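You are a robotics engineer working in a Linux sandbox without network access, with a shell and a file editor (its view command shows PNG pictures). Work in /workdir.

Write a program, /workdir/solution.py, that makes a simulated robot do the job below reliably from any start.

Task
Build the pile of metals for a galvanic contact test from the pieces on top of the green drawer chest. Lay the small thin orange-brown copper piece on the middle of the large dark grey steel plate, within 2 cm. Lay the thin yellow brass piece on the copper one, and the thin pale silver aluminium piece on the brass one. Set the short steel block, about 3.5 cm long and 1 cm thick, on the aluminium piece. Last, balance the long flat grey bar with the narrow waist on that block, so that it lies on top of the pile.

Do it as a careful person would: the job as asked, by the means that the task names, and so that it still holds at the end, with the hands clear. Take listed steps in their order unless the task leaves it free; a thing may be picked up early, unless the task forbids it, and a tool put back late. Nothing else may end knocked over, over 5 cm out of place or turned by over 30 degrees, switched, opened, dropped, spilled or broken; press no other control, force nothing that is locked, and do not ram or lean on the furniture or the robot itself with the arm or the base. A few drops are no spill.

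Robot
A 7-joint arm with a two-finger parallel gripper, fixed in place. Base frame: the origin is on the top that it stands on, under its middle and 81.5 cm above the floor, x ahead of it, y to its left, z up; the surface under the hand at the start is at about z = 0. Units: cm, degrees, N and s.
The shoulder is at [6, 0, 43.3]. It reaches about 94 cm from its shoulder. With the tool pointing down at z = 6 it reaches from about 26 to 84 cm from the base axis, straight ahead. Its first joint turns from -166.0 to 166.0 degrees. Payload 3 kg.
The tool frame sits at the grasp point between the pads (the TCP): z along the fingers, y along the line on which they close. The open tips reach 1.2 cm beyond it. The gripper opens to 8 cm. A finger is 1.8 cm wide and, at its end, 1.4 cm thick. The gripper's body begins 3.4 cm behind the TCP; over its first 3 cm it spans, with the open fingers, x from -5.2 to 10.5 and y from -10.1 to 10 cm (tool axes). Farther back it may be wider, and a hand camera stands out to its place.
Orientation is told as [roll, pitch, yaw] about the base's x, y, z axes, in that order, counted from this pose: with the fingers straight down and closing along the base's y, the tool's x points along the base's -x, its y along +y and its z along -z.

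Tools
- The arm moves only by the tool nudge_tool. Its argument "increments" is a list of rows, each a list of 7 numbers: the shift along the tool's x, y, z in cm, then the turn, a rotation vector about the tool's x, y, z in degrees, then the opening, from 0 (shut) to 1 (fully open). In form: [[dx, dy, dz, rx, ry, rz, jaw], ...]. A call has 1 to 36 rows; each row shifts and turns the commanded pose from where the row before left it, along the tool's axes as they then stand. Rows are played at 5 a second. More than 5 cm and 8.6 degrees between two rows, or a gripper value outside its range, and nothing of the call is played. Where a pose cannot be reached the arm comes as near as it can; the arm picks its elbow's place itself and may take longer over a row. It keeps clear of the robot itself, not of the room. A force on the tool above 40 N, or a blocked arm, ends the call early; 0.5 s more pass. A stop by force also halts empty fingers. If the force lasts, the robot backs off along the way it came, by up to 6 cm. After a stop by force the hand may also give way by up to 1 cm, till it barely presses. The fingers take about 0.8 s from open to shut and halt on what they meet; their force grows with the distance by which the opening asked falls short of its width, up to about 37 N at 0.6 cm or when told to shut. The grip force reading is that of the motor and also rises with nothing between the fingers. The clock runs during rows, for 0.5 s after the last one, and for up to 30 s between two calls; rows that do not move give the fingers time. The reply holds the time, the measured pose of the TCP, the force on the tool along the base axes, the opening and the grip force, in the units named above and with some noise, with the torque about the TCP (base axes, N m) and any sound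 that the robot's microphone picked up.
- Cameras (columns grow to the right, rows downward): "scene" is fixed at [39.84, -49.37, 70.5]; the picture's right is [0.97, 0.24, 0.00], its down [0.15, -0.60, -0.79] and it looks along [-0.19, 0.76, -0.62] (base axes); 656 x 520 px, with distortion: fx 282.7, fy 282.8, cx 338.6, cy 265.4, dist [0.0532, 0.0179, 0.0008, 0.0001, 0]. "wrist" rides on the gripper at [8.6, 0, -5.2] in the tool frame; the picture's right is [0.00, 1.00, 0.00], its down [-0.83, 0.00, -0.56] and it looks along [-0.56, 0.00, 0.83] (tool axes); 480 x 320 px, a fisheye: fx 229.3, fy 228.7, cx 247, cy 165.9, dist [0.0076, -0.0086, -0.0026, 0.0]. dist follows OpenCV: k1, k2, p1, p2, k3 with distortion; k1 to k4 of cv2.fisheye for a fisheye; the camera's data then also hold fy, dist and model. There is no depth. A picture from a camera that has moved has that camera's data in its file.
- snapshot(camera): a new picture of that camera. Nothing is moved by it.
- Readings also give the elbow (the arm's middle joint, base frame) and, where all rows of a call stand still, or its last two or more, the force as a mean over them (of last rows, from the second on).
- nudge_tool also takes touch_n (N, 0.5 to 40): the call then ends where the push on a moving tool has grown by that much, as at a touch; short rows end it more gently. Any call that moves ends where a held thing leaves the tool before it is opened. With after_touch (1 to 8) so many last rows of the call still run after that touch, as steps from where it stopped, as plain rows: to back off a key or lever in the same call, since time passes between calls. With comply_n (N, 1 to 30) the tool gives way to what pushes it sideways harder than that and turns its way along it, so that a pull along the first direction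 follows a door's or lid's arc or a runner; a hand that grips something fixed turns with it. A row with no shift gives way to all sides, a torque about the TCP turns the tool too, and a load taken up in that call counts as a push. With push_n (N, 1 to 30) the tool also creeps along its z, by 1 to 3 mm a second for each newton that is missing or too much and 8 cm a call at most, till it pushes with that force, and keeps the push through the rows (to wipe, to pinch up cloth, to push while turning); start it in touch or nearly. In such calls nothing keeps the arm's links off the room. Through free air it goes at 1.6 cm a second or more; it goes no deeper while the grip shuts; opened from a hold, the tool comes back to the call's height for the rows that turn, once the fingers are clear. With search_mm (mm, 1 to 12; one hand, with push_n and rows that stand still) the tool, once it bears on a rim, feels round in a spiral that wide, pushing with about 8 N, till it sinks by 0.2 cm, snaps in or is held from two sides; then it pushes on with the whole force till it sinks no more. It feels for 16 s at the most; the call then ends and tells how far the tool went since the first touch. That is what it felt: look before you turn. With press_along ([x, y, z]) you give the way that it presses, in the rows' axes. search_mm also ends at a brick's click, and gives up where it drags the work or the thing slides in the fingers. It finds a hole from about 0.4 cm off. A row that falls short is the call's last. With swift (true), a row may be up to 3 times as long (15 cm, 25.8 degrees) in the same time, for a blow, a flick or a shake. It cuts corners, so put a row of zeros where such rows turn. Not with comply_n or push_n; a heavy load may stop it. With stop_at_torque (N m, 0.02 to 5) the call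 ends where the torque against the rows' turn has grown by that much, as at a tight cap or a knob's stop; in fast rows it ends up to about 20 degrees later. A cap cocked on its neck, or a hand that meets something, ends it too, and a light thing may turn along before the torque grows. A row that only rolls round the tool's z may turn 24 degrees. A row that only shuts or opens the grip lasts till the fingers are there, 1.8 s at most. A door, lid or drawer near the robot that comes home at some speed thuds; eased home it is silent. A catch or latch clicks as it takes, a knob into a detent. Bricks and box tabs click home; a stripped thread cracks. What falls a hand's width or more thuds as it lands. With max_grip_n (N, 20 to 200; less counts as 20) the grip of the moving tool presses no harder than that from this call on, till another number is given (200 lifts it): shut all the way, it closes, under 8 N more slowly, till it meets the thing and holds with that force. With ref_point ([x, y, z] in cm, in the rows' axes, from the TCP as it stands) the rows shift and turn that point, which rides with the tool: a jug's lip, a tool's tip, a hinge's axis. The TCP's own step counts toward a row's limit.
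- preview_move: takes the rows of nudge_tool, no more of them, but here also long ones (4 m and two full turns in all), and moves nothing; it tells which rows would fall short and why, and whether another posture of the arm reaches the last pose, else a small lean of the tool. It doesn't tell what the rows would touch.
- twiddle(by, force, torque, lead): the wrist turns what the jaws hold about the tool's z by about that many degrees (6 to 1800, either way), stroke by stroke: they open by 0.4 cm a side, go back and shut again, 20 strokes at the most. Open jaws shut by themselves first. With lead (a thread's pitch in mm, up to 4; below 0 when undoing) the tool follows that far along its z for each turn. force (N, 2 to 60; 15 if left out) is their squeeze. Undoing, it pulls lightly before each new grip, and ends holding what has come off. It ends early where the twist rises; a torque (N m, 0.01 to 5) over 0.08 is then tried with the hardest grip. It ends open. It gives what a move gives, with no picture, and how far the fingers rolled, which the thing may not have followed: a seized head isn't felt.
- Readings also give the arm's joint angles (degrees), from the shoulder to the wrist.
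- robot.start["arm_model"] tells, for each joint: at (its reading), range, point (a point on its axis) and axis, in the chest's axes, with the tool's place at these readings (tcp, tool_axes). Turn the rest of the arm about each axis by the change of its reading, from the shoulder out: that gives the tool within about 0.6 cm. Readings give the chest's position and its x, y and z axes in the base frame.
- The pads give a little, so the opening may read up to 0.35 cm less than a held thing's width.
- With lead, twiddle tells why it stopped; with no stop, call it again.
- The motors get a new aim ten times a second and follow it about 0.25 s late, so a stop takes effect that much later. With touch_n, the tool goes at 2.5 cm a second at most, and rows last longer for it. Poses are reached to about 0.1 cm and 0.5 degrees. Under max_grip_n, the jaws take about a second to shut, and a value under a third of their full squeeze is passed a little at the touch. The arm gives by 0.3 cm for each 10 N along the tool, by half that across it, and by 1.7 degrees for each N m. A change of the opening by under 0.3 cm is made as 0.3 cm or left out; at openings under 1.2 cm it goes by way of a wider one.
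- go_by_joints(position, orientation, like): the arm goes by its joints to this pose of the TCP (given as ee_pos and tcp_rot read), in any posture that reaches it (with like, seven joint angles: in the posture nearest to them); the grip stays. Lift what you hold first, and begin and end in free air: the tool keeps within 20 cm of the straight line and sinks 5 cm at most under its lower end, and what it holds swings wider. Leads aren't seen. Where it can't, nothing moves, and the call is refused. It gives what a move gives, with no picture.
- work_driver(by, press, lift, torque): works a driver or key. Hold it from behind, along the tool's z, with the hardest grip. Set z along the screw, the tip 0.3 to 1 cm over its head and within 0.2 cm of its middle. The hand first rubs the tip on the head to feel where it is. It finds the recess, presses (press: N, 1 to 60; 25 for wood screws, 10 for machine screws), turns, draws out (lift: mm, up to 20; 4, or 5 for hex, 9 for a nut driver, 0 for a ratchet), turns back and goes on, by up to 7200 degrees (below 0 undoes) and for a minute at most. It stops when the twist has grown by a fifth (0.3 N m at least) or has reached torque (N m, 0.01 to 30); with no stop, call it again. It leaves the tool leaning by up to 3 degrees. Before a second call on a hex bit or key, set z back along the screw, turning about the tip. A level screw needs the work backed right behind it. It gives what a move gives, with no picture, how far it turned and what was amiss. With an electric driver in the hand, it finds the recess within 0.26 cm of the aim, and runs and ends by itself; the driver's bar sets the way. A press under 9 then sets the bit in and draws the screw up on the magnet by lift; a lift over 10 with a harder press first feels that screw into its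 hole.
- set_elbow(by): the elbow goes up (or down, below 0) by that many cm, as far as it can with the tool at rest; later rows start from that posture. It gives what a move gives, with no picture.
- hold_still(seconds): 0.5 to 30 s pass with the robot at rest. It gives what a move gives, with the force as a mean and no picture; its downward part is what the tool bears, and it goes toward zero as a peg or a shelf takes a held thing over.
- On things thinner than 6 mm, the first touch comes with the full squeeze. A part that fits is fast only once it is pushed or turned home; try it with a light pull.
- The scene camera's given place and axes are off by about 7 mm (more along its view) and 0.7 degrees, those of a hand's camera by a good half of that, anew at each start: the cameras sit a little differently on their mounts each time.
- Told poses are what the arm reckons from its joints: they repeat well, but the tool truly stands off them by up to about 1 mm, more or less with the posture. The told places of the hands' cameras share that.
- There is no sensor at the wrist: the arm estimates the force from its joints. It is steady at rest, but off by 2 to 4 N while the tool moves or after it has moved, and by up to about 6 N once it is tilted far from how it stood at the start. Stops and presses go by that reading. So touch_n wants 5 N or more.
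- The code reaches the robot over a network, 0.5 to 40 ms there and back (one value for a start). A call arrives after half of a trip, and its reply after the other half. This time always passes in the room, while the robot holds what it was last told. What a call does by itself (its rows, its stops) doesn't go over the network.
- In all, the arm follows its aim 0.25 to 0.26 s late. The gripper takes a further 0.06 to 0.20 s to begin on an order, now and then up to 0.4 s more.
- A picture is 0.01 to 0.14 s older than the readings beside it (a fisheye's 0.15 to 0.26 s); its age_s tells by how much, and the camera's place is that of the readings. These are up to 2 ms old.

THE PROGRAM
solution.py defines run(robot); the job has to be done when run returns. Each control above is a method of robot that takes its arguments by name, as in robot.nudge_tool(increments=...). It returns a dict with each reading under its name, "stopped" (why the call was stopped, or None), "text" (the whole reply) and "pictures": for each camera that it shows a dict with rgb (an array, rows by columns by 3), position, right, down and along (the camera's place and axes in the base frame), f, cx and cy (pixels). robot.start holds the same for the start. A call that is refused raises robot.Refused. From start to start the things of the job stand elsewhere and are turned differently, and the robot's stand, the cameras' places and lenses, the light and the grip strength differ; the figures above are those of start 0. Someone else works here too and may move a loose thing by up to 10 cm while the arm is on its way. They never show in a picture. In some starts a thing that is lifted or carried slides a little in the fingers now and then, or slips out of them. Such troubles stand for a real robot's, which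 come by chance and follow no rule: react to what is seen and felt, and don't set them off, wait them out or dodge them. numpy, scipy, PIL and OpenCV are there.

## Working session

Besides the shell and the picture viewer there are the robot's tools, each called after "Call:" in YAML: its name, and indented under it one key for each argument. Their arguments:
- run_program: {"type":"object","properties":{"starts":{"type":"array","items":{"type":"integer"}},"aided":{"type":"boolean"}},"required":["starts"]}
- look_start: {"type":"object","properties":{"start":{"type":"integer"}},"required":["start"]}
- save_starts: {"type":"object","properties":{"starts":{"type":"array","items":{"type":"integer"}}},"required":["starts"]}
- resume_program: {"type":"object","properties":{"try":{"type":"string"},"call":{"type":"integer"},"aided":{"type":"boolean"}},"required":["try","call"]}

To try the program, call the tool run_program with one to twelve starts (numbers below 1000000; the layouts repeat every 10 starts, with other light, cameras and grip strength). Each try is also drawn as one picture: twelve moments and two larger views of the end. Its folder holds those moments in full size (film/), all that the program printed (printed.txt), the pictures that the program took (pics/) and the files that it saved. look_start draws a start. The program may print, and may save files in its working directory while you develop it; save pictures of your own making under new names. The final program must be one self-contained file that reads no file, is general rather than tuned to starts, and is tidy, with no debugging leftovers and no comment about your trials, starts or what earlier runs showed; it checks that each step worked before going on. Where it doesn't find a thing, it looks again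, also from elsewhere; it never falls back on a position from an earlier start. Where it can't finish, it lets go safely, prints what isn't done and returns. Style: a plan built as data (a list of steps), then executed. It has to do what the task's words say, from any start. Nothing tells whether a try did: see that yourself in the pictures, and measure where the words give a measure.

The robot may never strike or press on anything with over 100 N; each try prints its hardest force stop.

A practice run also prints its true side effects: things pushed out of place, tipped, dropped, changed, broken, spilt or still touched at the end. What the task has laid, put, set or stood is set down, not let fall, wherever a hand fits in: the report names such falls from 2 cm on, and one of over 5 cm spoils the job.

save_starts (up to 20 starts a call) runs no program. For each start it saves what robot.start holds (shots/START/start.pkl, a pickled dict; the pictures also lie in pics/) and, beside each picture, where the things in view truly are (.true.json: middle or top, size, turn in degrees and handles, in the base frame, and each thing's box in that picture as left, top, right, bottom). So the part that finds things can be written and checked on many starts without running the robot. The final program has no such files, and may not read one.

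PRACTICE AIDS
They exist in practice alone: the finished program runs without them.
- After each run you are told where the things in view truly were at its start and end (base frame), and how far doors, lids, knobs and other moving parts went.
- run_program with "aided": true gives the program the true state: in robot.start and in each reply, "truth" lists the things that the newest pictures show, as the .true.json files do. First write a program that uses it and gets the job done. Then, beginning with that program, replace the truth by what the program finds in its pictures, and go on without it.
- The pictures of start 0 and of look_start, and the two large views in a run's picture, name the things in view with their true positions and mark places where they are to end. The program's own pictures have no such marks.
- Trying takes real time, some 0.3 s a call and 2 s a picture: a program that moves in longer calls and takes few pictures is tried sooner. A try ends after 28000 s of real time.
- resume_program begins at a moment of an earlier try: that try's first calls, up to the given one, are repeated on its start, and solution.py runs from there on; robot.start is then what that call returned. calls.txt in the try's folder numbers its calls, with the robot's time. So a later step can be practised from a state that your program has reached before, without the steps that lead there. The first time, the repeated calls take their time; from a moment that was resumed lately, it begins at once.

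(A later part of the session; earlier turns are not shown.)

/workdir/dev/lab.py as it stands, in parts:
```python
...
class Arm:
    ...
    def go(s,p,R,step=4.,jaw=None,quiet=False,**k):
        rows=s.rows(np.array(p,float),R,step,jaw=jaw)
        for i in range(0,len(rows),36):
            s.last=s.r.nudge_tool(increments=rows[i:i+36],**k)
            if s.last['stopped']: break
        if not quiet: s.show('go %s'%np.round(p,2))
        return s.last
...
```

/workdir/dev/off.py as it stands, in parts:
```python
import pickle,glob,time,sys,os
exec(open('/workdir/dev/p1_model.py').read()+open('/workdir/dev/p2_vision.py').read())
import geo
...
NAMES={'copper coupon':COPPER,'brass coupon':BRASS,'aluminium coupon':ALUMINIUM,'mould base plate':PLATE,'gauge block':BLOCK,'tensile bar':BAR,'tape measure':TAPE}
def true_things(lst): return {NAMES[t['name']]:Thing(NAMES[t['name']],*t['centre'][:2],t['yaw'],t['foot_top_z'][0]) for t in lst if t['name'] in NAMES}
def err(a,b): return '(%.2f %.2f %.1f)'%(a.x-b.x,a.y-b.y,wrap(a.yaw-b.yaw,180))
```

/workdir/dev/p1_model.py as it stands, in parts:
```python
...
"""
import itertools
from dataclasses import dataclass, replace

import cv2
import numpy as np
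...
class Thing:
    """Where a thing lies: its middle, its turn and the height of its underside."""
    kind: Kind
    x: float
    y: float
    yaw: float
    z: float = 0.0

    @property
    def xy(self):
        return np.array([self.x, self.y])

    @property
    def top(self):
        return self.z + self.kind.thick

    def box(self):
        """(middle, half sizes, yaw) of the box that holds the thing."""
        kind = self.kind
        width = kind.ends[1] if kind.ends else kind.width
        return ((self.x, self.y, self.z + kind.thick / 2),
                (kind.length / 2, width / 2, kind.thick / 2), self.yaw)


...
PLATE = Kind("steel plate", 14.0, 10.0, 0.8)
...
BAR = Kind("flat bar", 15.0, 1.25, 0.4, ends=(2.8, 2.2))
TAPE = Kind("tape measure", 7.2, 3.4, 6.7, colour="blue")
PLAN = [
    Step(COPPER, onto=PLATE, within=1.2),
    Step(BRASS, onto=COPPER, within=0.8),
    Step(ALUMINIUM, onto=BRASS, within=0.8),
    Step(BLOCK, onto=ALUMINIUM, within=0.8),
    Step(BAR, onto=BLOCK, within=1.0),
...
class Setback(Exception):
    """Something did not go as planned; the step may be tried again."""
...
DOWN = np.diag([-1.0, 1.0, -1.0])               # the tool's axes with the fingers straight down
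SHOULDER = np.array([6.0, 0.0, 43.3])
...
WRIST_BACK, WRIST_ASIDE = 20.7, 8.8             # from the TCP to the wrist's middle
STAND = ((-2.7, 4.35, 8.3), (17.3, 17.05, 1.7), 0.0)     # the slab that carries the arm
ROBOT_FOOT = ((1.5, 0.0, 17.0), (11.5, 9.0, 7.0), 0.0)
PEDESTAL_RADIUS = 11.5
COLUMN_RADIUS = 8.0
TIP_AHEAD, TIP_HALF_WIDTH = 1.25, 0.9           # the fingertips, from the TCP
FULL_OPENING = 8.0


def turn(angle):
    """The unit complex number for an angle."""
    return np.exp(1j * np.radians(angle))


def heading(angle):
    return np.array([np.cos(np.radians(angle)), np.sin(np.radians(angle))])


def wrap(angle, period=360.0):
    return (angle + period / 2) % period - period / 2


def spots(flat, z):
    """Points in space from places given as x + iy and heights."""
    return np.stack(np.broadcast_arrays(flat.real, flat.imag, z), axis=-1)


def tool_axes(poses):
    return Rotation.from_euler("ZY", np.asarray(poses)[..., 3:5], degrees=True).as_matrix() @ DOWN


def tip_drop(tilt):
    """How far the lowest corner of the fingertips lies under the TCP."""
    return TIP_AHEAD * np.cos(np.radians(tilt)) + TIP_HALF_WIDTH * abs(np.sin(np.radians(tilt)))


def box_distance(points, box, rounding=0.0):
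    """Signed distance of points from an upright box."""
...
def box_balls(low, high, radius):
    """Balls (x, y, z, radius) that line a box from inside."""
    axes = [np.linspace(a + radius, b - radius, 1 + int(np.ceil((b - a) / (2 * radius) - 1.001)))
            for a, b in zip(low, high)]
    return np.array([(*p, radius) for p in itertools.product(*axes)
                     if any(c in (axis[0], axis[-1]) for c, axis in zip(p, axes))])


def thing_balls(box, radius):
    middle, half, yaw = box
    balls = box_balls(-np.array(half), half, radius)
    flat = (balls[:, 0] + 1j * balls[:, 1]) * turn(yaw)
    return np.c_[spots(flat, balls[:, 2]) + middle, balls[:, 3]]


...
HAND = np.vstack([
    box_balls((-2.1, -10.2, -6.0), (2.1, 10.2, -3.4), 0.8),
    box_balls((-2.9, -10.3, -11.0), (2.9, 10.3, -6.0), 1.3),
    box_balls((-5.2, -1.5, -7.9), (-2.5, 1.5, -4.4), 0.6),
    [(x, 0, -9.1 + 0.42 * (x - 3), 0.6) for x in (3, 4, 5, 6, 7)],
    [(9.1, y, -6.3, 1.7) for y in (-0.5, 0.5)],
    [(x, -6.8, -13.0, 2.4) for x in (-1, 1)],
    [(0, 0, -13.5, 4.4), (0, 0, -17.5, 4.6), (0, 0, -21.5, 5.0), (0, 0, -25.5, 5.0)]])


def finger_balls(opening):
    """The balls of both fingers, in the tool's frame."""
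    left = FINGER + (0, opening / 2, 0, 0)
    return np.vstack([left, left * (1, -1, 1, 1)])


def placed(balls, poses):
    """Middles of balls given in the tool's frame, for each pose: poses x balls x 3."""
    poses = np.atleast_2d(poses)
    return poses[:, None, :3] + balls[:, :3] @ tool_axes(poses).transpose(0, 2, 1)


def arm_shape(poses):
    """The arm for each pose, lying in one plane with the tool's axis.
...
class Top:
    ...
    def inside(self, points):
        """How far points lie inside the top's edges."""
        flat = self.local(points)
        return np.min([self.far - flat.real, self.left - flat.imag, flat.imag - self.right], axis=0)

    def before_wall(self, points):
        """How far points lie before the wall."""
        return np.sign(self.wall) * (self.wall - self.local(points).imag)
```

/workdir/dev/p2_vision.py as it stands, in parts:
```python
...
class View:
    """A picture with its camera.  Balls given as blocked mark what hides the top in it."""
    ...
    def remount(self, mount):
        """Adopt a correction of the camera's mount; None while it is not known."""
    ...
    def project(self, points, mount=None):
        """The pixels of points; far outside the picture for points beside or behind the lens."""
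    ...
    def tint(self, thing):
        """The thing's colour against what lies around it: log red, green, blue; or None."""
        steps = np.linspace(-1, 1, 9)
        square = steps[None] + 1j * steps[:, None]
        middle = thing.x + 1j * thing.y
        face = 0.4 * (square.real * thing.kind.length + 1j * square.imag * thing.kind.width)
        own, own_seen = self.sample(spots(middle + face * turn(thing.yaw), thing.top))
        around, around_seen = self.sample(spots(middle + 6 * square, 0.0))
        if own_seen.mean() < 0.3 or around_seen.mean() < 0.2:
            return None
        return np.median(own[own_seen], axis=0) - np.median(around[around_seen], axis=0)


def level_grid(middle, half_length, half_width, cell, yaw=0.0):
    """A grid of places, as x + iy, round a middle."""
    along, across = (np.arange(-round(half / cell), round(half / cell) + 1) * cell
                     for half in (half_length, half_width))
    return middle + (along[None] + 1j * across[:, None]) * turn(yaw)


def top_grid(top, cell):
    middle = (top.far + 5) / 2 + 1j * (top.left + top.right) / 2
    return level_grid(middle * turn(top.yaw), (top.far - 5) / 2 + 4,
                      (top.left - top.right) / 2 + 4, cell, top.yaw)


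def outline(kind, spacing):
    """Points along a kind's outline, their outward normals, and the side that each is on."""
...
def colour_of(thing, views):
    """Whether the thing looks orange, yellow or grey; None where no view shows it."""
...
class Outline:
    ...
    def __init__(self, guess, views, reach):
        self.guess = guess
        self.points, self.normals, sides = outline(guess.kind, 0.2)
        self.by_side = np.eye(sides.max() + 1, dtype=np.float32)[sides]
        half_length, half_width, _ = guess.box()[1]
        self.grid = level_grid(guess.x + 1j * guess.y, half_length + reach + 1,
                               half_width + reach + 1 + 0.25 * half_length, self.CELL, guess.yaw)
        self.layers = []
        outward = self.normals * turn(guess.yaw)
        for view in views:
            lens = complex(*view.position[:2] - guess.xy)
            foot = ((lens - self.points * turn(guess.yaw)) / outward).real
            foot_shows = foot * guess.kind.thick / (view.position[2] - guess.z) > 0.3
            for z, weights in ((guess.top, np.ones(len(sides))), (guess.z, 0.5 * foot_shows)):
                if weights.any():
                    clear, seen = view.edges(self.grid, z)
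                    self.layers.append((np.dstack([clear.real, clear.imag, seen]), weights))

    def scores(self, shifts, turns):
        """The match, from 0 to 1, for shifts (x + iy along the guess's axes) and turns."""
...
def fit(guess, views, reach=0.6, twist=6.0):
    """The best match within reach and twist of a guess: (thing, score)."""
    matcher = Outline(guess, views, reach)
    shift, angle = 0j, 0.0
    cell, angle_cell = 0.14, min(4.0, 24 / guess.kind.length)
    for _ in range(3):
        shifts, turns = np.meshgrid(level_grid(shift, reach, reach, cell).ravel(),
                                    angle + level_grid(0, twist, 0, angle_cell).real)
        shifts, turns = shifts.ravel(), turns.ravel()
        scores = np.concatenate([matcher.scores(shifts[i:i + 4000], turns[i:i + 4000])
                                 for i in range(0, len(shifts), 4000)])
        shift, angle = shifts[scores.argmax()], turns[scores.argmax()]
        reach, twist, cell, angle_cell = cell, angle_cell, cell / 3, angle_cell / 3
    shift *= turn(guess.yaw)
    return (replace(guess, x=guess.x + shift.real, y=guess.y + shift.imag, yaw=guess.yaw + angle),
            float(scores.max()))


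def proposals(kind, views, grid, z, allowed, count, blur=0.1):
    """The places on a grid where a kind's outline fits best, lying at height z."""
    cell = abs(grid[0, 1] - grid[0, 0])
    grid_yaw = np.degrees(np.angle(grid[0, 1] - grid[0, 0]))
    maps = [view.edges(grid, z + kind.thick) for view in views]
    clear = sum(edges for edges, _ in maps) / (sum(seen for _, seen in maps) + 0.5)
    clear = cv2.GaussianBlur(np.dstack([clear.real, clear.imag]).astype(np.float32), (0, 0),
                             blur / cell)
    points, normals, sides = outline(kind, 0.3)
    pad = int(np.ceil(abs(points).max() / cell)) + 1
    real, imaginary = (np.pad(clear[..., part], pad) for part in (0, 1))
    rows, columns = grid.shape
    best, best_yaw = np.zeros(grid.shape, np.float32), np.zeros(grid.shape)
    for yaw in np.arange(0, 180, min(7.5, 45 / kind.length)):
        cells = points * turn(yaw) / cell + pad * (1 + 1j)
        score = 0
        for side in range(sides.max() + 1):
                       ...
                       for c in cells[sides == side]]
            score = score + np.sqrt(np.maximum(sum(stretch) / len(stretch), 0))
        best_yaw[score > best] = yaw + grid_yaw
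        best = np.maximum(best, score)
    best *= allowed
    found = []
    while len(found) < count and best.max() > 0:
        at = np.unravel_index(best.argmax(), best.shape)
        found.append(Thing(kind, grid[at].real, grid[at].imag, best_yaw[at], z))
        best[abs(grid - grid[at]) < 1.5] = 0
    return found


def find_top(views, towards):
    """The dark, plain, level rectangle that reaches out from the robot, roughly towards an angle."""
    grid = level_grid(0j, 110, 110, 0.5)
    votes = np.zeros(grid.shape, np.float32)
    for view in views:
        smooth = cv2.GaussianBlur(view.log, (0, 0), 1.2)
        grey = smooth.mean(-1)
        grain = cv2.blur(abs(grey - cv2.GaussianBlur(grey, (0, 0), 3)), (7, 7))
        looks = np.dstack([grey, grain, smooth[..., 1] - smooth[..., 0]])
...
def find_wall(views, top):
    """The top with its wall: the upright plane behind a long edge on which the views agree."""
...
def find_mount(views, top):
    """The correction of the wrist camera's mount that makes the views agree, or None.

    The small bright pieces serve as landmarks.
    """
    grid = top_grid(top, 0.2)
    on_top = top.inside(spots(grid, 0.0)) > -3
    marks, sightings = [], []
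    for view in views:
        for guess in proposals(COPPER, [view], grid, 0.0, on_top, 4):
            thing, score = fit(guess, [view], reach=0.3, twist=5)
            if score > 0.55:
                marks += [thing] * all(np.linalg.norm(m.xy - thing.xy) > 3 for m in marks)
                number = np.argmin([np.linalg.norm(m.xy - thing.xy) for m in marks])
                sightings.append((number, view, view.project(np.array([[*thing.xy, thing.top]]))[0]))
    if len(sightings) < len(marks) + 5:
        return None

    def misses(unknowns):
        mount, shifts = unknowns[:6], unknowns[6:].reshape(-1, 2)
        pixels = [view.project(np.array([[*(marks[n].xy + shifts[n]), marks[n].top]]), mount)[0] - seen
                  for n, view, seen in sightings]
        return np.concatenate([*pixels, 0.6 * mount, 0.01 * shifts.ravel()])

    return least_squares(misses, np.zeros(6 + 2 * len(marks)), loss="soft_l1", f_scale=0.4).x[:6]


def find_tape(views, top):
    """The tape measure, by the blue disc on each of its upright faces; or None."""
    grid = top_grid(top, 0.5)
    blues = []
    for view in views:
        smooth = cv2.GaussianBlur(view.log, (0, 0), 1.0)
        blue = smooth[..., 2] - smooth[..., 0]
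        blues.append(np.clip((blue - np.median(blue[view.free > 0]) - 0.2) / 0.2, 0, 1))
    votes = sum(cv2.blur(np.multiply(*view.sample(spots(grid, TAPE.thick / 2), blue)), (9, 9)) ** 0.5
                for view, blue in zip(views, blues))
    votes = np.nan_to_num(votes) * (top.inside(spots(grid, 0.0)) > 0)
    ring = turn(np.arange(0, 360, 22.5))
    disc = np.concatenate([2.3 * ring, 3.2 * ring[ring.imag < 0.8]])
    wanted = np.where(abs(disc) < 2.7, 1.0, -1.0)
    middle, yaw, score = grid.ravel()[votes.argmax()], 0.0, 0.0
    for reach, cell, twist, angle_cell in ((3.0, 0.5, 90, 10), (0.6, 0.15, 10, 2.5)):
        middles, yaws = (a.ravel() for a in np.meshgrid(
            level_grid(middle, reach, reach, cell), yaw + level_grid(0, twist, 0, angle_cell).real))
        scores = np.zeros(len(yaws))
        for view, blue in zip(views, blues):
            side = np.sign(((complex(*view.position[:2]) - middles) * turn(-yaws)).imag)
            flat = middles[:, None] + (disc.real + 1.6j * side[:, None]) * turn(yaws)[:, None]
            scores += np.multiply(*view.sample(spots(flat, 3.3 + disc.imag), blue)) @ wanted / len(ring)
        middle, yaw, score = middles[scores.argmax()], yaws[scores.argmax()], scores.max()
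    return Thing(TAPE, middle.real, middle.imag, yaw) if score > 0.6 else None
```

```bash
cd /workdir/dev; sed -i "/print('agree'/d" p2_vision.py
cat > p3_motion.py <<'EOF'


# ---------------------------------------------------------------- finding a way

POSE_SCALE = np.array([1, 1, 1, 0.2, 0.3])      # makes turns comparable with shifts
UP = np.array([0.0, 0.0, 1.0, 0.0, 0.0])
NO_LOAD = np.zeros((0, 4))


def distance(poses, other):
    return np.linalg.norm((poses - other) * POSE_SCALE, axis=-1)


def bearing(place):
    """The direction of a place, x + iy, from the shoulder."""
    return np.degrees(np.angle(place - SHOULDER[0]))


def hand_pose(place, z, yaw, tilt=0.0):
    """A pose at x + iy, with the yaw counted the way round that the wrist can turn."""
    easiest = bearing(place) + 45
    return np.array([place.real, place.imag, z, easiest + wrap(yaw - easiest), tilt])


@dataclass(frozen=True)
class Hold:
    """How the hand stands to a piece.

    It is turned by angle against the piece and leans by tilt.  The piece's middle lies at offset
    (ahead + i left) from the TCP, and its underside lies lower by height.
    """
    angle: float
    tilt: float
    offset: complex
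    height: float
    opening: float

    @property
    def awkward(self):
        """Whether the hold is only good for bringing the piece out into the open."""
        return (abs(wrap(self.angle, 90)) > 10 or abs(self.tilt) > 25
                or self.height < tip_drop(self.tilt) - 0.3)

    def pose(self, piece):
        yaw = piece.yaw + self.angle
        return hand_pose(piece.place - self.offset * turn(yaw), piece.z + self.height, yaw, self.tilt)

    def piece(self, kind, pose):
        place = complex(*pose[:2]) + self.offset * turn(pose[3])
        return Thing(kind, place, pose[3] - self.angle, pose[2] - self.height)

    def load(self, kind):
        """The balls of the held piece, in the tool's frame."""
        pose = np.array([0, 0, 0, 0, self.tilt])
        balls = thing_balls(self.piece(kind, pose).box(), 0.3, inflate=True)
        return np.c_[balls[:, :3] @ tool_axes(pose), balls[:, 3]]


def holds_for(kind):
    """All the ways to take a kind of piece, as (cost, hold), the plainest first."""
    holds = []
    for angle, skew, tilt, shift, play in itertools.product(
            (0, 180, 90, 270), (0, 15, -15, 25, -25, 35, -35, 42, -42),
            (0, 8, -8, 16, -16, 30, 40, 48), (0, 1, -1), (1.0, 0.5)):
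        lengthwise = angle % 180 != 0
        span, run = (kind.length, kind.width) if lengthwise else (kind.width, kind.length)
        swept = span * turn(skew).real + min(run, 5.0) * abs(turn(skew).imag)
        if swept + 2 * play <= FULL_OPENING:
            lowest_corner = TIP_AHEAD * turn(tilt).imag - np.sign(tilt) * 0.5 * turn(tilt).real
            offset = shift * min(run / 4, 1.2) * turn(-skew) - lowest_corner
            hold = Hold(angle + skew, tilt, offset, tip_drop(tilt), swept + 2 * play)
            holds.append((4 * lengthwise + 0.5 * abs(skew) + 0.7 * abs(tilt) + 5 * abs(shift)
                          + 8 * (1 - play) + 30 * hold.awkward, hold))
    return sorted(holds, key=lambda option: option[0])


class Room:
    """What the hand, with its opening and its load, has to keep clear of."""

    def __init__(self, top, things, opening, load=NO_LOAD):
        self.top, self.things = top, things
        self.balls = np.vstack([load, finger_balls(opening), HAND])
        self.boxes = [(STAND, 0.55), (ROBOT_FOOT, 1.5)] + [
            (thing.box(), 0.8 if thing.kind == TAPE else 0.2) for thing in things]

    def gaps(self, poses):
        """For each pose, the room to spare from each obstacle and limit; below 0 is too little."""
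        poses = np.atleast_2d(poses)
        arm, arm_radii, joint_room = arm_shape(poses)
        points = np.concatenate([placed(self.balls, poses), arm], axis=1)
        radii = np.concatenate([self.balls[:, 3], arm_radii])
        places, heights = points[..., 0] + 1j * points[..., 1], points[..., 2]
        column = abs(places - SHOULDER[0]) - COLUMN_RADIUS
        column[:, -2:] = np.inf
        gaps = [box_distance(points, box) - margin for box, margin in self.boxes] + [
            self.top.before_wall(points) - WALL_MARGIN, column,
            np.maximum(abs(places) - PEDESTAL_RADIUS, heights - STAND[0][2])]
        over_top = (heights - radii)[:, len(self.balls) - len(HAND):].min(1) - 0.6
        return np.column_stack([(gap - radii).min(1) for gap in gaps] + [over_top, joint_room])

    def gap(self, *poses):
        """The least room to spare on straight ways through some poses."""
        return min(self.gaps(np.linspace(start, end, int(distance(start, end) / 0.5) + 1, False)).min()
                   for start, end in zip(poses, poses[1:] + poses[-1:]))

    def advance(self, start, end, least):
        """How far the hand gets on the straight way from start to end, keeping the least gaps."""
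        poses = np.linspace(start, end, int(distance(start, end) / 0.5) + 2)
        for first in range(1, len(poses), 16):
            too_near = (self.gaps(poses[first:first + 16]) < least).any(1)
            if too_near.any():
                return poses[max(first + too_near.argmax() - 2, 0)]
        return end

    def route(self, start, goal, headroom):
        """Poses that lead from start to goal, no more than headroom above the higher of them."""
        random = np.random.default_rng(0)
        low = np.minimum(start, goal) - (25, 25, 0, 60, 0)
        high = np.maximum(start, goal) + (25, 25, headroom, 60, 0)
        for spare in (0.6, 0.0):
            least = np.minimum(self.gaps([start, goal]).min(0) - 0.08, spare)
            trees, aim = [[[start]], [[goal]]], goal
            for _ in range(300):
                paths = []
                for tree in trees:
                    path = min(tree, key=lambda branch: distance(branch[-1], aim))
                    aim = self.advance(path[-1], aim, least)
                    paths.append(path + [aim])
                    tree += [paths[-1]] * bool(distance(path[-1], aim) > 0)
                if distance(paths[0][-1], paths[1][-1]) == 0:
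                    path = paths[0] + paths[1][-2::-1]
                    return self.shortened(path if path[0] is start else path[::-1], least)
                trees.reverse()
                aim = random.uniform(low, high)
                while self.top.inside(aim) < 2:
                    aim = random.uniform(np.minimum(low, (-90, -90, 99, 999, 99)),
                                         np.maximum(high, (90, 90, 0, -999, -99)))
                aim += (trees[0][0][0] - aim) * random.choice([0, 0.5, 0.8])
        raise Setback("there is no free way for the hand")

    def shortened(self, path, least):
        """The turning points of a path with its corners cut, without its start."""
        ahead = [pose for start, end in zip(path, path[1:])
                 for pose in np.linspace(start, end, int(distance(start, end) / 5) + 2)[1:]]
        route = path[:1]
        while ahead:
            last = next((n for n in range(len(ahead) - 1, 0, -1)
                         if self.advance(route[-1], ahead[n], least) is ahead[n]), 0)
            route.append(ahead[last])
            ahead = ahead[last + 1:]
        return route[1:]

    def way_in(self, pose):
        """The roomiest way down to a pose: from above, aslant or nearly level; (gap, poses)."""
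        ways = [(pose + (*(back * heading(pose[3])), rise, 0, 0), pose + 0.45 * UP, pose)
                for back, rise in ((0, 3.0), (3.0, 3.0), (4.0, 1.2), (5.0, 0.5))]
        return max(((self.gap(*way), way) for way in ways), key=lambda option: min(option[0], 0.2))

    def lookouts(self, thing, near, heights, tilt):
        """Free poses from which the wrist camera shows a thing well, the best and nearest first."""
        poses = np.array([hand_pose(thing.place - (ahead + 1j * aside) * turn(near[3] + change), z,
                                    near[3] + change, tilt)
                          for change in (0, 20, -20, 45, -45, 90, -90, 135, -135, 180)
                          for ahead in (-3, 0, 4, 9) for aside in (0, 5, -5, 8, -8) for z in heights])
        poses = poses[self.gaps(poses).min(1) > 0.5]
        points = spots(thing.place + outline(thing.kind, 5.0)[0] * turn(thing.yaw), thing.top)
        tall = np.vstack([BASE_BALLS] + [thing_balls(other.box(), 1.7) for other in self.things
                                         if other.kind == TAPE])
        costs = []
        for pose in poses:
            in_tool = (points - pose[:3]) @ tool_axes(pose)
            right, down, along = ((in_tool - LENS) @ LENS_AXES.T).T
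            shown = ((abs(right) < 1.1 * along) & (abs(down) < 0.7 * along)
                     & in_sight(LENS, in_tool, self.balls)
                     & in_sight(pose[:3] + tool_axes(pose) @ LENS, points, tall))
            costs.append(distance(pose, near) + 80 * (1 - shown.mean()))
        return poses[np.argsort(costs)]


def in_sight(lens, points, balls):
    """Which points no ball hides from a lens."""
    balls = balls[np.linalg.norm(balls[:, :3] - lens, axis=1) > 4]
    rays, middles = points - lens, balls[:, :3] - lens
    share = np.clip(rays @ middles.T / (rays ** 2).sum(1, keepdims=True), 0, 1)
    misses = np.linalg.norm(share[..., None] * rays[:, None] - middles, axis=-1)
    return (misses > 1.25 * balls[:, 3] + 0.3).all(1)


# ---------------------------------------------------------------- moving

class Arm:
    """Moves the hand along straight lines between poses."""

    def __init__(self, robot):
        self.robot, self.reading = robot, robot.start
        self.opening = FULL_OPENING

    @property
    def attitude(self):
        return Rotation.from_euler("xyz", self.reading["tcp_rot"], degrees=True)

    @property
    def pose(self):
        x, y, z = self.reading["ee_pos"]
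        return hand_pose(x + 1j * y, z, *self.attitude.as_euler("ZYX", degrees=True)[:2])

    @property
    def width(self):
        return self.reading["width"]

    def rows(self, goal, pace):
        """The rows that lead to a goal, none of them longer than pace."""
        change = goal - self.pose
        longest = max(np.linalg.norm(change[:3]), np.linalg.norm(change[3:]) / min(3 * pace + 1, 7.5) * pace)
        poses = np.linspace(self.pose, goal, int(longest / pace) + 2)
        axes = tool_axes(poses)
        axes[0] = self.attitude.as_matrix() @ DOWN
        shifts = np.einsum("nij,ni->nj", axes[:-1], np.diff(poses[:, :3], axis=0))
        turns = Rotation.from_matrix(axes[:-1].transpose(0, 2, 1) @ axes[1:]).as_rotvec(degrees=True)
        return np.c_[shifts, turns, np.full(len(shifts), self.opening / FULL_OPENING)].tolist()

    def play(self, rows, **limits):
        """Play rows; returns why they were stopped, if they were."""
        for first in range(0, len(rows), 36):
            self.reading = self.robot.nudge_tool(increments=rows[first:first + 36], **limits)
            if self.reading["stopped"]:
                break
        return self.reading["stopped"]

    def move(self, goal, pace):
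        stopped = self.play(self.rows(goal, pace))
        if stopped:
            raise Setback(stopped)
        if distance(self.pose, goal) > 0.7:
            raise Setback("the arm did not get to where it was sent")

    def touch_down(self, expected, lowest):
        """Sink gently till the hand touches, no lower than lowest; tells whether it touched.

        A touch well above the expected height is tried again, as the force reading is noisy.
        """
        touched = False
        for _ in range(3):
            before = self.pose
            touched = bool(self.play(self.rows(before + (lowest - before[2]) * UP, 0.1), touch_n=6))
            if not touched or self.pose[2] < expected + 0.15 or before[2] - self.pose[2] < 0.05:
                break
        return touched

    def set_opening(self, opening):
        self.opening = opening
        self.play([[0, 0, 0, 0, 0, 0, opening / FULL_OPENING]] * 2)

    def straighten(self, pose):
        """Go to a pose in free air by the joints, with the elbow straight above the arm."""
        swing = bearing(complex(*pose[:2]))
        self.reading = self.robot.go_by_joints(
            position=pose[:3].tolist(), orientation=[0.0, 0.0, float(wrap(pose[3]))],
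            like=[float(angle) for angle in (swing, -4, 0, 156, 0, 27, swing - pose[3])])
        if self.reading["stopped"]:
            raise Setback(self.reading["stopped"])

    def picture(self):
        self.reading = self.robot.hold_still(seconds=0.5)
        return self.robot.snapshot(camera="wrist")["pictures"]["wrist"]
EOF
cat > p4_job.py <<'EOF'


# ---------------------------------------------------------------- the job

SURE = 0.36             # the score from which an outline counts as found
CARRY_HEIGHT = 3.6      # of a carried piece's underside: just over the pile
TRAVEL_HEIGHT = 13.0    # of the empty hand
SETBACKS_ALLOWED = 20
SURVEY = [(0.0, 8, -90), (1.0, 8, -90), (0.9, 0, 0), (0.0, 0, 0),      # (share of the way out,
          (0.0, -8, 90), (1.0, -6, 90), (0.7, 0, 180), (-0.1, 0, 180)]  # place across, yaw)


def at_height(pose, z):
    return pose + (z - pose[2]) * UP


class Job:
    """Knows where the things lie and what the hand holds, and carries out steps."""

    def __init__(self, robot):
        self.arm = Arm(robot)
        self.mount = None
        self.things = {}
        self.held, self.hold, self.grip_width = None, None, 0.0
        self.failures = Counter()
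        self.surveys = 0
        pictures, elbow = robot.start["pictures"], np.array(robot.start["elbow"])
        joints = [SHOULDER * (1, 1, 0.4), SHOULDER, elbow, self.arm.pose[:3] + (0, 0, WRIST_BACK)]
        links = np.array([(*point, 8.0) for start, end in zip(joints, joints[1:])
                          for point in np.linspace(start, end, 6)])
        self.top = find_top([self.view(pictures["wrist"]), self.view(pictures["scene"], links)],
                            bearing(complex(*self.arm.pose[:2])))

    # ---- getting about

    def load(self):
        return self.hold.load(self.held) if self.held else NO_LOAD

    def room(self, opening, load=NO_LOAD, above=-1.0, without=None):
        """The obstacles that reach above a height."""
        return Room(self.top, [thing for kind, thing in self.things.items()
                               if thing.top > above + 0.1 and kind != without], opening, load)

    def move(self, goal, pace):
        self.arm.move(goal, pace)
        self.check_grip()

    def check_grip(self):
        if self.held and self.arm.width < self.held.width - 0.5:
            raise Setback(f"the {self.held.name} slipped out of the fingers")

    def travel(self, goal):
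        """Go round the obstacles to a goal: low with a load, and high above them without."""
        room, start = self.room(self.arm.width, self.load()), self.arm.pose
        stops = []
        if not self.held and distance(at_height(start, goal[2]), goal) > 4:
            stops = [at_height(pose, TRAVEL_HEIGHT) for pose in (start, goal) if pose[2] < TRAVEL_HEIGHT - 1
                     and room.gap(pose, at_height(pose, TRAVEL_HEIGHT)) > min(room.gap(pose), 0) - 0.1]
        for stop in stops + [goal]:
            for pose in room.route(self.arm.pose, stop, headroom=0 if self.held else 8):
                self.move(pose, 2.0 if self.held or pose[2] < TRAVEL_HEIGHT - 1 else 4.0)

    def over_top(self, share, across, z, yaw):
        """A pose over the top's middle line, a share of the way out to its far end."""
        along = 45 + share * np.clip(self.top.far - 62, 5, 25)
        place = (along + 1j * ((self.top.left + self.top.right) / 2 + across)) * turn(self.top.yaw)
        return hand_pose(place, z, bearing(place) + np.clip(yaw - bearing(place), -100, 188))

    def go_home(self, yaw):
        """Bring the empty hand high over the middle of the top, and straighten the arm there."""
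        self.travel(self.over_top(0, 0, 24, self.arm.pose[3]))
        self.arm.set_opening(FULL_OPENING)
        self.arm.straighten(self.over_top(0, 0, 24, yaw))

    # ---- looking

    def view(self, camera, others=NO_LOAD):
        """A picture just taken, with what the hand, the base and other balls hide left out."""
        balls = np.vstack([finger_balls(self.arm.width), HAND])
        hand = np.c_[placed(balls, self.arm.pose)[0], balls[:, 3]]
        return View(camera, np.vstack([hand, BASE_BALLS, others]), self.mount)

    def survey(self):
        """Look over the whole top, from other places each time, and note where the things lie."""
        z, change = ((24, 0), (21, 15), (26, -15))[self.surveys % 3]
        self.surveys += 1
        poses = [self.over_top(share, across, z, self.top.yaw + yaw + change)
                 for share, across, yaw in SURVEY]
        self.go_home(poses[0][3])
        views = []
        for pose in poses:
            self.travel(pose)
            views.append(self.view(self.arm.picture()))
        if self.mount is None:
            self.calibrate(views)
        self.take_stock(views)

    def calibrate(self, views):
        mount = find_mount(views, self.top)
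        if mount is None:
            raise Setback("the small pieces are not to be seen")
        for view in views:
            view.remount(mount)
        top = find_wall(views, find_top(views, self.top.yaw))
        if top is None:
            raise Setback("the wall behind the chest is not to be seen")
        self.mount, self.top = mount, top

    def take_stock(self, views):
        """Find all things anew.  What lay in the pile and is now covered is taken to be there."""
        pile = [self.things[step.piece] for step in PLAN[:self.steps_done()]]
        tape = find_tape(views, self.top)
        if tape:
            self.things[TAPE] = tape
        plate = self.find(PLATE, views, [])
        if plate is None:
            raise Setback(f"the {PLATE.name} is not to be seen")
        pile = [carried_along(thing, self.things[PLATE], plate) for thing in pile]
        self.things = {kind: thing for kind, thing in ((TAPE, self.things.get(TAPE)), (PLATE, plate))
                       if thing}
        for step in reversed(PLAN):
            old = next((thing for thing in pile if thing.kind == step.piece), None)
            if old and any(thing.z > old.top - 0.1 and abs(thing.place - old.place) < 2
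                           for thing in self.things.values()):
                thing = self.find(step.piece, views, [plate] + pile, look_closer=False) or old
            else:
                thing = self.find(step.piece, views, [plate] + pile)
            if thing:
                self.things[step.piece] = thing

    def find(self, kind, views, supports, look_closer=True):
        """A thing on the top or on one of the supports, or None.  Faint ones get a closer look."""
        matches = search(kind, views, self.top, supports)
        if matches and matches[0][1] > SURE:
            return matches[0][0]
        for guess, _ in matches[:4 * look_closer]:
            thing = self.inspect(guess, hand_pose(guess.place, guess.z, bearing(guess.place) + 180))
            if thing:
                return thing
        return None

    def inspect(self, thing, near):
        """Look closely at a thing, from near a pose and then from elsewhere; None if it is gone."""
        if self.held:
            heights, tilt = [CARRY_HEIGHT + self.hold.height], self.hold.tilt
        else:
            heights, tilt = thing.top + np.array([6.0, 10.0]) + thing.kind.length / 4, 0.0
        lookouts = self.room(self.arm.width, self.load()).lookouts(
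            thing, at_height(near, heights[0]), heights, tilt)
        for _ in range(2):
            if len(lookouts) == 0:
                break
            self.travel(lookouts[0])
            camera = self.arm.picture()
            self.check_grip()
            hidden = NO_LOAD
            if self.held:
                self.measure_hold(self.view(camera))
                hidden = thing_balls(self.hold.piece(self.held, self.arm.pose).box(), 0.3, inflate=True)
            views = [self.view(camera, hidden)]
            found, score = fit(thing, views, reach=1.5, twist=8)
            if score > SURE and colour_of(found, views) == thing.kind.colour:
                return found
            lookouts = lookouts[abs(lookouts[:, 3] - lookouts[0, 3]) > 40]
        return None

    def confirm(self, kind, near):
        """Bring the place of a thing up to date by a close look."""
        thing = self.inspect(self.known(kind), near)
        if thing is None:
            raise Setback(f"the {kind.name} is no longer where it was")
        self.things[kind] = thing
        return thing

    def known(self, kind):
        if kind not in self.things:
            raise Setback(f"the {kind.name} is not to be seen")
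        return self.things[kind]

    def measure_hold(self, view):
        """Note how the piece now sits in the fingers, where the picture shows it."""
        pose = self.arm.pose
        piece, score = fit(self.hold.piece(self.held, pose), [view], reach=1.5, twist=4)
        offset = (piece.place - complex(*pose[:2])) * turn(-pose[3])
        if score > SURE and abs(offset.imag) < 0.4:
            self.hold = replace(self.hold, offset=offset)

    def holds_good(self, step):
        """Whether a step's piece lies on the middle of its support."""
        piece, support = self.things.get(step.piece), self.things.get(step.onto)
        return bool(piece and support and abs(piece.z - support.top) < 0.1
                    and abs(piece.place - support.place) < step.within)

    def steps_done(self):
        return len(list(itertools.takewhile(self.holds_good, PLAN)))

    # ---- choosing

    def choose_hold(self, piece, support):
        """The best way to take a piece that is to go on a support: (hold, way in)."""
        best_cost, best = np.inf, None
        for cost, hold in holds_for(piece.kind):
            if cost >= best_cost:
                break
            room = self.room(hold.opening, above=piece.z)
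            if room.gap(hold.pose(piece)) < 0:
                continue
            gap, way = room.way_in(hold.pose(piece))
            if gap < 0:
                continue
            cost += 8 * max(0.6 - gap, 0) + 6 * self.failures[piece.kind, hold.angle % 180, hold.tilt]
            cost += 0.005 * abs(way[0][3] - bearing(piece.place) - 45)
            if support and not hold.awkward:
                cost += self.choose_target(piece.kind, hold, support)[0]
            if cost < best_cost:
                best_cost, best = cost, (hold, way)
        if best is None:
            raise Setback(f"the hand does not fit at the {piece.kind.name}")
        return best

    def clearance(self, target, hold):
        """The room to spare when a held piece is brought down to a target and let go."""
        room = self.room(hold.opening, hold.load(target.kind), above=target.z, without=target.kind)
        return room.gap(hold.pose(replace(target, z=CARRY_HEIGHT)), hold.pose(target))

    def choose_target(self, kind, hold, support):
        """Where a held piece is to lie on its support, best along it: (cost, target or None)."""
        along = self.pile_yaw(support) if support.kind == PLATE else support.yaw
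        best = 30.0, None
        for cost, change in ((0, 0), (0, 180), (6, 15), (6, -15), (6, 165), (6, -165), (8, 90), (8, -90),
                             (12, 45), (12, -45), (12, 135), (12, -135)):
            if cost < best[0]:
                target = Thing(kind, support.place, along + change, support.top)
                gap = self.clearance(target, hold)
                cost += 4 * max(1 - gap, 0) + 0.005 * abs(hold.pose(target)[3] - bearing(target.place) - 45)
                if gap > 0 and cost < best[0]:
                    best = cost, target
        return best

    def pile_yaw(self, plate):
        """The direction for the pile that leaves the hand and the bar most room."""
        hold = holds_for(BAR)[0][1]
        return max((plate.yaw + change for change in (0, 90, 20, -20, 70, -70, 45, -45)),
                   key=lambda yaw: min(2.0, max(
                       self.clearance(Thing(BAR, plate.place, yaw + flip, plate.top + 1.5), hold)
                       for flip in (0, 180))))

    def free_spot(self):
        """The nearest place on the top where the held piece lies in the open."""
        pose, half = self.arm.pose, self.held.length / 2
        places = top_grid(self.top, 2.0).ravel()
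        points = spots(places, 0.0)
        spare = np.min([self.top.inside(points) - 4] + [box_distance(points, thing.box()) - 2.5
                                                        for thing in self.things.values()], axis=0)
        room = self.room(FULL_OPENING)
        for place in sorted(places[spare > half], key=lambda place: abs(place - complex(*pose[:2]))):
            around = [hand_pose(place, TIP_AHEAD, bearing(place) + yaw) for yaw in range(-45, 136, 45)]
            if room.gaps(around).min() > 0.5:
                for change in (0, 30, -30, 60, -60, 90, -90):
                    target = Thing(self.held, place, pose[3] + change - self.hold.angle)
                    if self.clearance(target, self.hold) > 0.5:
                        return target
        raise Setback(f"there is no free spot for the {self.held.name}")

    # ---- handling

    def pick_up(self, kind, support=None):
        pose = self.choose_hold(self.known(kind), support)[1][-1]
        self.go_home(pose[3])
        piece = self.confirm(kind, near=pose)
        hold, (entry, above, pose) = self.choose_hold(piece, support)
        self.failures[kind, hold.angle % 180, hold.tilt] += 1
        self.arm.set_opening(hold.opening)
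        self.travel(entry)
        self.move(above, 0.8)
        on_pile = piece.z > PLATE.thick + 0.1
        if self.arm.touch_down(pose[2], pose[2] + 0.05 if on_pile else hold.height - 0.5):
            self.move(self.arm.pose + 0.08 * UP, 0.1)
        self.arm.set_opening(0.0)
        span = kind.length if hold.angle % 180 == 90 else kind.width
        least, most = (kind.width, hold.opening - 0.6) if hold.awkward else (span, span)
        if not least - 0.5 < self.arm.width < most + 0.35:
            self.arm.set_opening(hold.opening)
            self.move(entry, 0.8)
            raise Setback(f"the fingers did not close on the {kind.name}")
        self.failures[kind, hold.angle % 180, hold.tilt] -= 1
        self.held, self.hold = kind, replace(hold, height=self.arm.pose[2] - piece.z)
        del self.things[kind]
        self.move(above, 0.3)
        self.move(entry, 0.8)

    def set_down(self, target):
        """Lower the held piece by touch on to its target, and let go."""
        self.travel(self.hold.pose(replace(target, z=CARRY_HEIGHT)))
        pose = self.hold.pose(target)
        self.move(pose + 0.6 * UP, 0.6)
        touched = self.arm.touch_down(pose[2], pose[2] - 0.6)
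        self.check_grip()
        if target.z > 0 and not (touched and -0.25 < self.arm.pose[2] - pose[2] < 0.7):
            self.move(pose + 2 * UP, 0.6)
            raise Setback(f"the {self.held.name} did not come to rest at the right height")
        self.move(self.arm.pose + 0.08 * UP, 0.1)
        self.arm.set_opening(self.hold.opening)
        self.things[self.held], self.held = target, None
        self.move(self.arm.pose + 3 * UP, 0.6)

    def put_aside(self):
        """Free the hand: what it still holds is set down in the open."""
        if self.held and self.arm.width < self.held.width - 0.5:
            self.held = None
        if self.held:
            self.set_down(self.free_spot())

    def target_on(self, support):
        target = self.choose_target(self.held, self.hold, support)[1]
        if self.hold.awkward or target is None:
            raise Setback(f"the {self.held.name} needs a better grip")
        return target

    def carry_out(self, step):
        strays = [self.things[later.piece] for later in PLAN[PLAN.index(step) + 1:]
                  if later.piece in self.things and self.things[later.piece].z > 0]
        if strays:
            self.pick_up(max(strays, key=lambda thing: thing.z).kind)
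            raise Setback(f"the {self.held.name} lay in the way")
        self.pick_up(step.piece, self.known(step.onto))
        support = self.confirm(step.onto, near=self.hold.pose(self.target_on(self.known(step.onto))))
        self.set_down(self.target_on(support))
        self.confirm(step.piece, near=self.arm.pose)
        if not self.holds_good(step):
            raise Setback(f"the {step.piece.name} lies off the middle of the {step.onto.name}")

    def let_go(self):
        """Leave the hand empty and clear, as far as that can be done."""
        with suppress(Setback, self.arm.robot.Refused):
            self.put_aside()
        with suppress(Setback, self.arm.robot.Refused):
            if self.held:
                self.arm.touch_down(self.hold.height, self.hold.height - 0.5)
                self.arm.set_opening(self.hold.opening)
                self.held = None
            self.go_home(self.arm.pose[3])


def run(robot):
    job = Job(robot)
    for _ in range(SETBACKS_ALLOWED):
        try:
            job.put_aside()
            job.survey()
            for step in PLAN[job.steps_done():]:
                job.carry_out(step)
                print(f"The {step.piece.name} lies on the {step.onto.name}.")
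            break
        except (Setback, robot.Refused) as setback:
            print(f"Looking again: {setback}.")
    job.let_go()
    for step in PLAN[job.steps_done():]:
        print(f"Not done: the {step.piece.name} is not on the {step.onto.name}.")
EOF
python - <<'EOF'
import re
s=open('/workdir/dev/p1_model.py').read()
s=s.replace('''import itertools
from dataclasses''','''import itertools
from collections import Counter
from contextlib import suppress
from dataclasses''')
s=s.replace('''    """Where a thing lies: its middle, its turn and the height of its underside."""
    kind: Kind
    x: float
    y: float
    yaw: float
    z: float = 0.0

    @property
    def xy(self):
        return np.array([self.x, self.y])

''','''    """Where a thing lies: its middle as x + iy, its turn and the height of its underside."""
    kind: Kind
    place: complex
    yaw: float
    z: float = 0.0

''')
s=s.replace("return ((self.x, self.y, self.z + kind.thick / 2),","return ((self.place.real, self.place.imag, self.z + kind.thick / 2),")
s=s.replace('''def thing_balls(box, radius):
    middle, half, yaw = box
    balls = box_balls(-np.array(half), half, radius)
''','''def thing_balls(box, radius, inflate=False):
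    """Balls that line an upright box; inflate thickens a box that is too thin for them."""
    middle, half, yaw = box
    half = np.maximum(half, radius * inflate)
    balls = box_balls(-half, half, radius)
''')
s=s.replace('''def finger_balls(opening):''','''BASE_BALLS = np.vstack([thing_balls(STAND, 1.7), thing_balls(ROBOT_FOOT, 4.0)])


def carried_along(thing, before, after):
    """Where a thing lies once what carries it has gone from before to after."""
    change = wrap(after.yaw - before.yaw, 180)
    return replace(thing, place=after.place + (thing.place - before.place) * turn(change),
                   yaw=thing.yaw + change)


def finger_balls(opening):''').replace("(0, 0, -25.5, 5.0)]])\n\n\nBASE","(0, 0, -25.5, 5.0)]])\nBASE")
s=s.replace('''FULL_OPENING = 8.0
''','''FULL_OPENING = 8.0
WALL_MARGIN = 2.2                               # the wall's rail and posts stand out from it
LENS = np.array([8.6, 0.0, -5.2])               # the wrist camera, in the tool's frame
LENS_AXES = np.array([[0, 1, 0], [-0.83, 0, -0.56], [-0.56, 0, 0.83]])
''')
open('/workdir/dev/p1_model.py','w').write(s)

s=open('/workdir/dev/p2_vision.py').read()
s=s.replace("        middle = thing.x + 1j * thing.y\n","")
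s=s.replace("spots(middle + face * turn(thing.yaw), thing.top)","spots(thing.place + face * turn(thing.yaw), thing.top)").replace("spots(middle + 6 * square, 0.0)","spots(thing.place + 6 * square, 0.0)")
s=s.replace("level_grid(guess.x + 1j * guess.y,","level_grid(guess.place,")
s=s.replace("complex(*view.position[:2] - guess.xy)","complex(*view.position[:2]) - guess.place")
s=s.replace('''    shift *= turn(guess.yaw)
    return (replace(guess, x=guess.x + shift.real, y=guess.y + shift.imag, yaw=guess.yaw + angle),
            float(scores.max()))''','''    return (replace(guess, place=guess.place + shift * turn(guess.yaw), yaw=guess.yaw + angle),
            float(scores.max()))''')
s=s.replace("Thing(kind, grid[at].real, grid[at].imag, best_yaw[at], z)","Thing(kind, grid[at], best_yaw[at], z)")
s=s.replace("Thing(TAPE, middle.real, middle.imag, yaw)","Thing(TAPE, middle, yaw)")
s=s.replace("all(np.linalg.norm(m.xy - thing.xy) > 3 for m in marks)","all(abs(mark.place - thing.place) > 3 for mark in marks)")
s=s.replace("[np.linalg.norm(m.xy - thing.xy) for m in marks]","[abs(mark.place - thing.place) for mark in marks]")
s=s.replace("view.project(np.array([[*thing.xy, thing.top]]))[0]","view.project(spots(thing.place, [thing.top]))[0]")
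s=s.replace('''        mount, shifts = unknowns[:6], unknowns[6:].reshape(-1, 2)
        pixels = [view.project(np.array([[*(marks[n].xy + shifts[n]), marks[n].top]]), mount)[0] - seen
                  for n, view, seen in sightings]
        return np.concatenate([*pixels, 0.6 * mount, 0.01 * shifts.ravel()])''','''        mount, shifts = unknowns[:6], unknowns[6::2] + 1j * unknowns[7::2]
        pixels = [view.project(spots(marks[n].place + shifts[n], [marks[n].top]), mount)[0] - seen
                  for n, view, seen in sightings]
        return np.concatenate([*pixels, 0.6 * mount, 0.01 * unknowns[6:]])''')
s=s.replace("def proposals(kind, views, grid, z, allowed, count, blur=0.1):","def proposals(kind, views, grid, z, allowed, count):")
s=s.replace("""(0, 0),
                             blur / cell)""","""(0, 0),
                             0.1 / cell)""")
s=s.replace('''def find_top(views''','''def search(kind, views, top, supports):
    """Matches of the right colour on the top or on the supports: (thing, score), the best first."""
    grid = top_grid(top, 0.15)
    allowed = top.inside(spots(grid, 0.0)) > -1
    for support in supports:
        allowed &= box_distance(spots(grid, support.z + 0.1), support.box()) > 0
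    guesses = proposals(kind, views, grid, 0.0, allowed, 6)
    for support in supports:
        if support.kind != kind:
            grid = level_grid(support.place, *np.add(support.box()[1][:2], kind.length / 2 + 1),
                              0.15, support.yaw)
            allowed = box_distance(spots(grid, support.top), support.box()) < 0.3
            guesses += proposals(kind, views, grid, support.top, allowed, 2)
    matches = [fit(guess, views) for guess in guesses]
    return sorted((match for match in matches if colour_of(match[0], views) == kind.colour),
                  key=lambda match: -match[1])


def find_top(views''')
open('/workdir/dev/p2_vision.py','w').write(s)
s=open('/workdir/dev/off.py').read()
s=s.replace("+open('/workdir/dev/p2_vision.py').read())","+open('/workdir/dev/p2_vision.py').read()+open('/workdir/dev/p3_motion.py').read()+open('/workdir/dev/p4_job.py').read())")
s=s.replace("*t['centre'][:2],t['yaw']","complex(*t['centre'][:2]),t['yaw']").replace("(a.x-b.x,a.y-b.y,","((a.place-b.place).real,(a.place-b.place).imag,")
open('/workdir/dev/off.py','w').write(s)
EOF
cat > build.sh <<'EOF'
#!/bin/bash
# build.sh      -> final solution.py ;  build.sh dev -> with logging hook appended
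cd /workdir/dev
cat p1_model.py p2_vision.py p3_motion.py p4_job.py > /workdir/solution.py
[ "$1" = dev ] && cat hook.py >> /workdir/solution.py
python -m py_compile /workdir/solution.py && wc -l /workdir/solution.py
EOF
chmod +x build.sh
```

```text
(no output)
```

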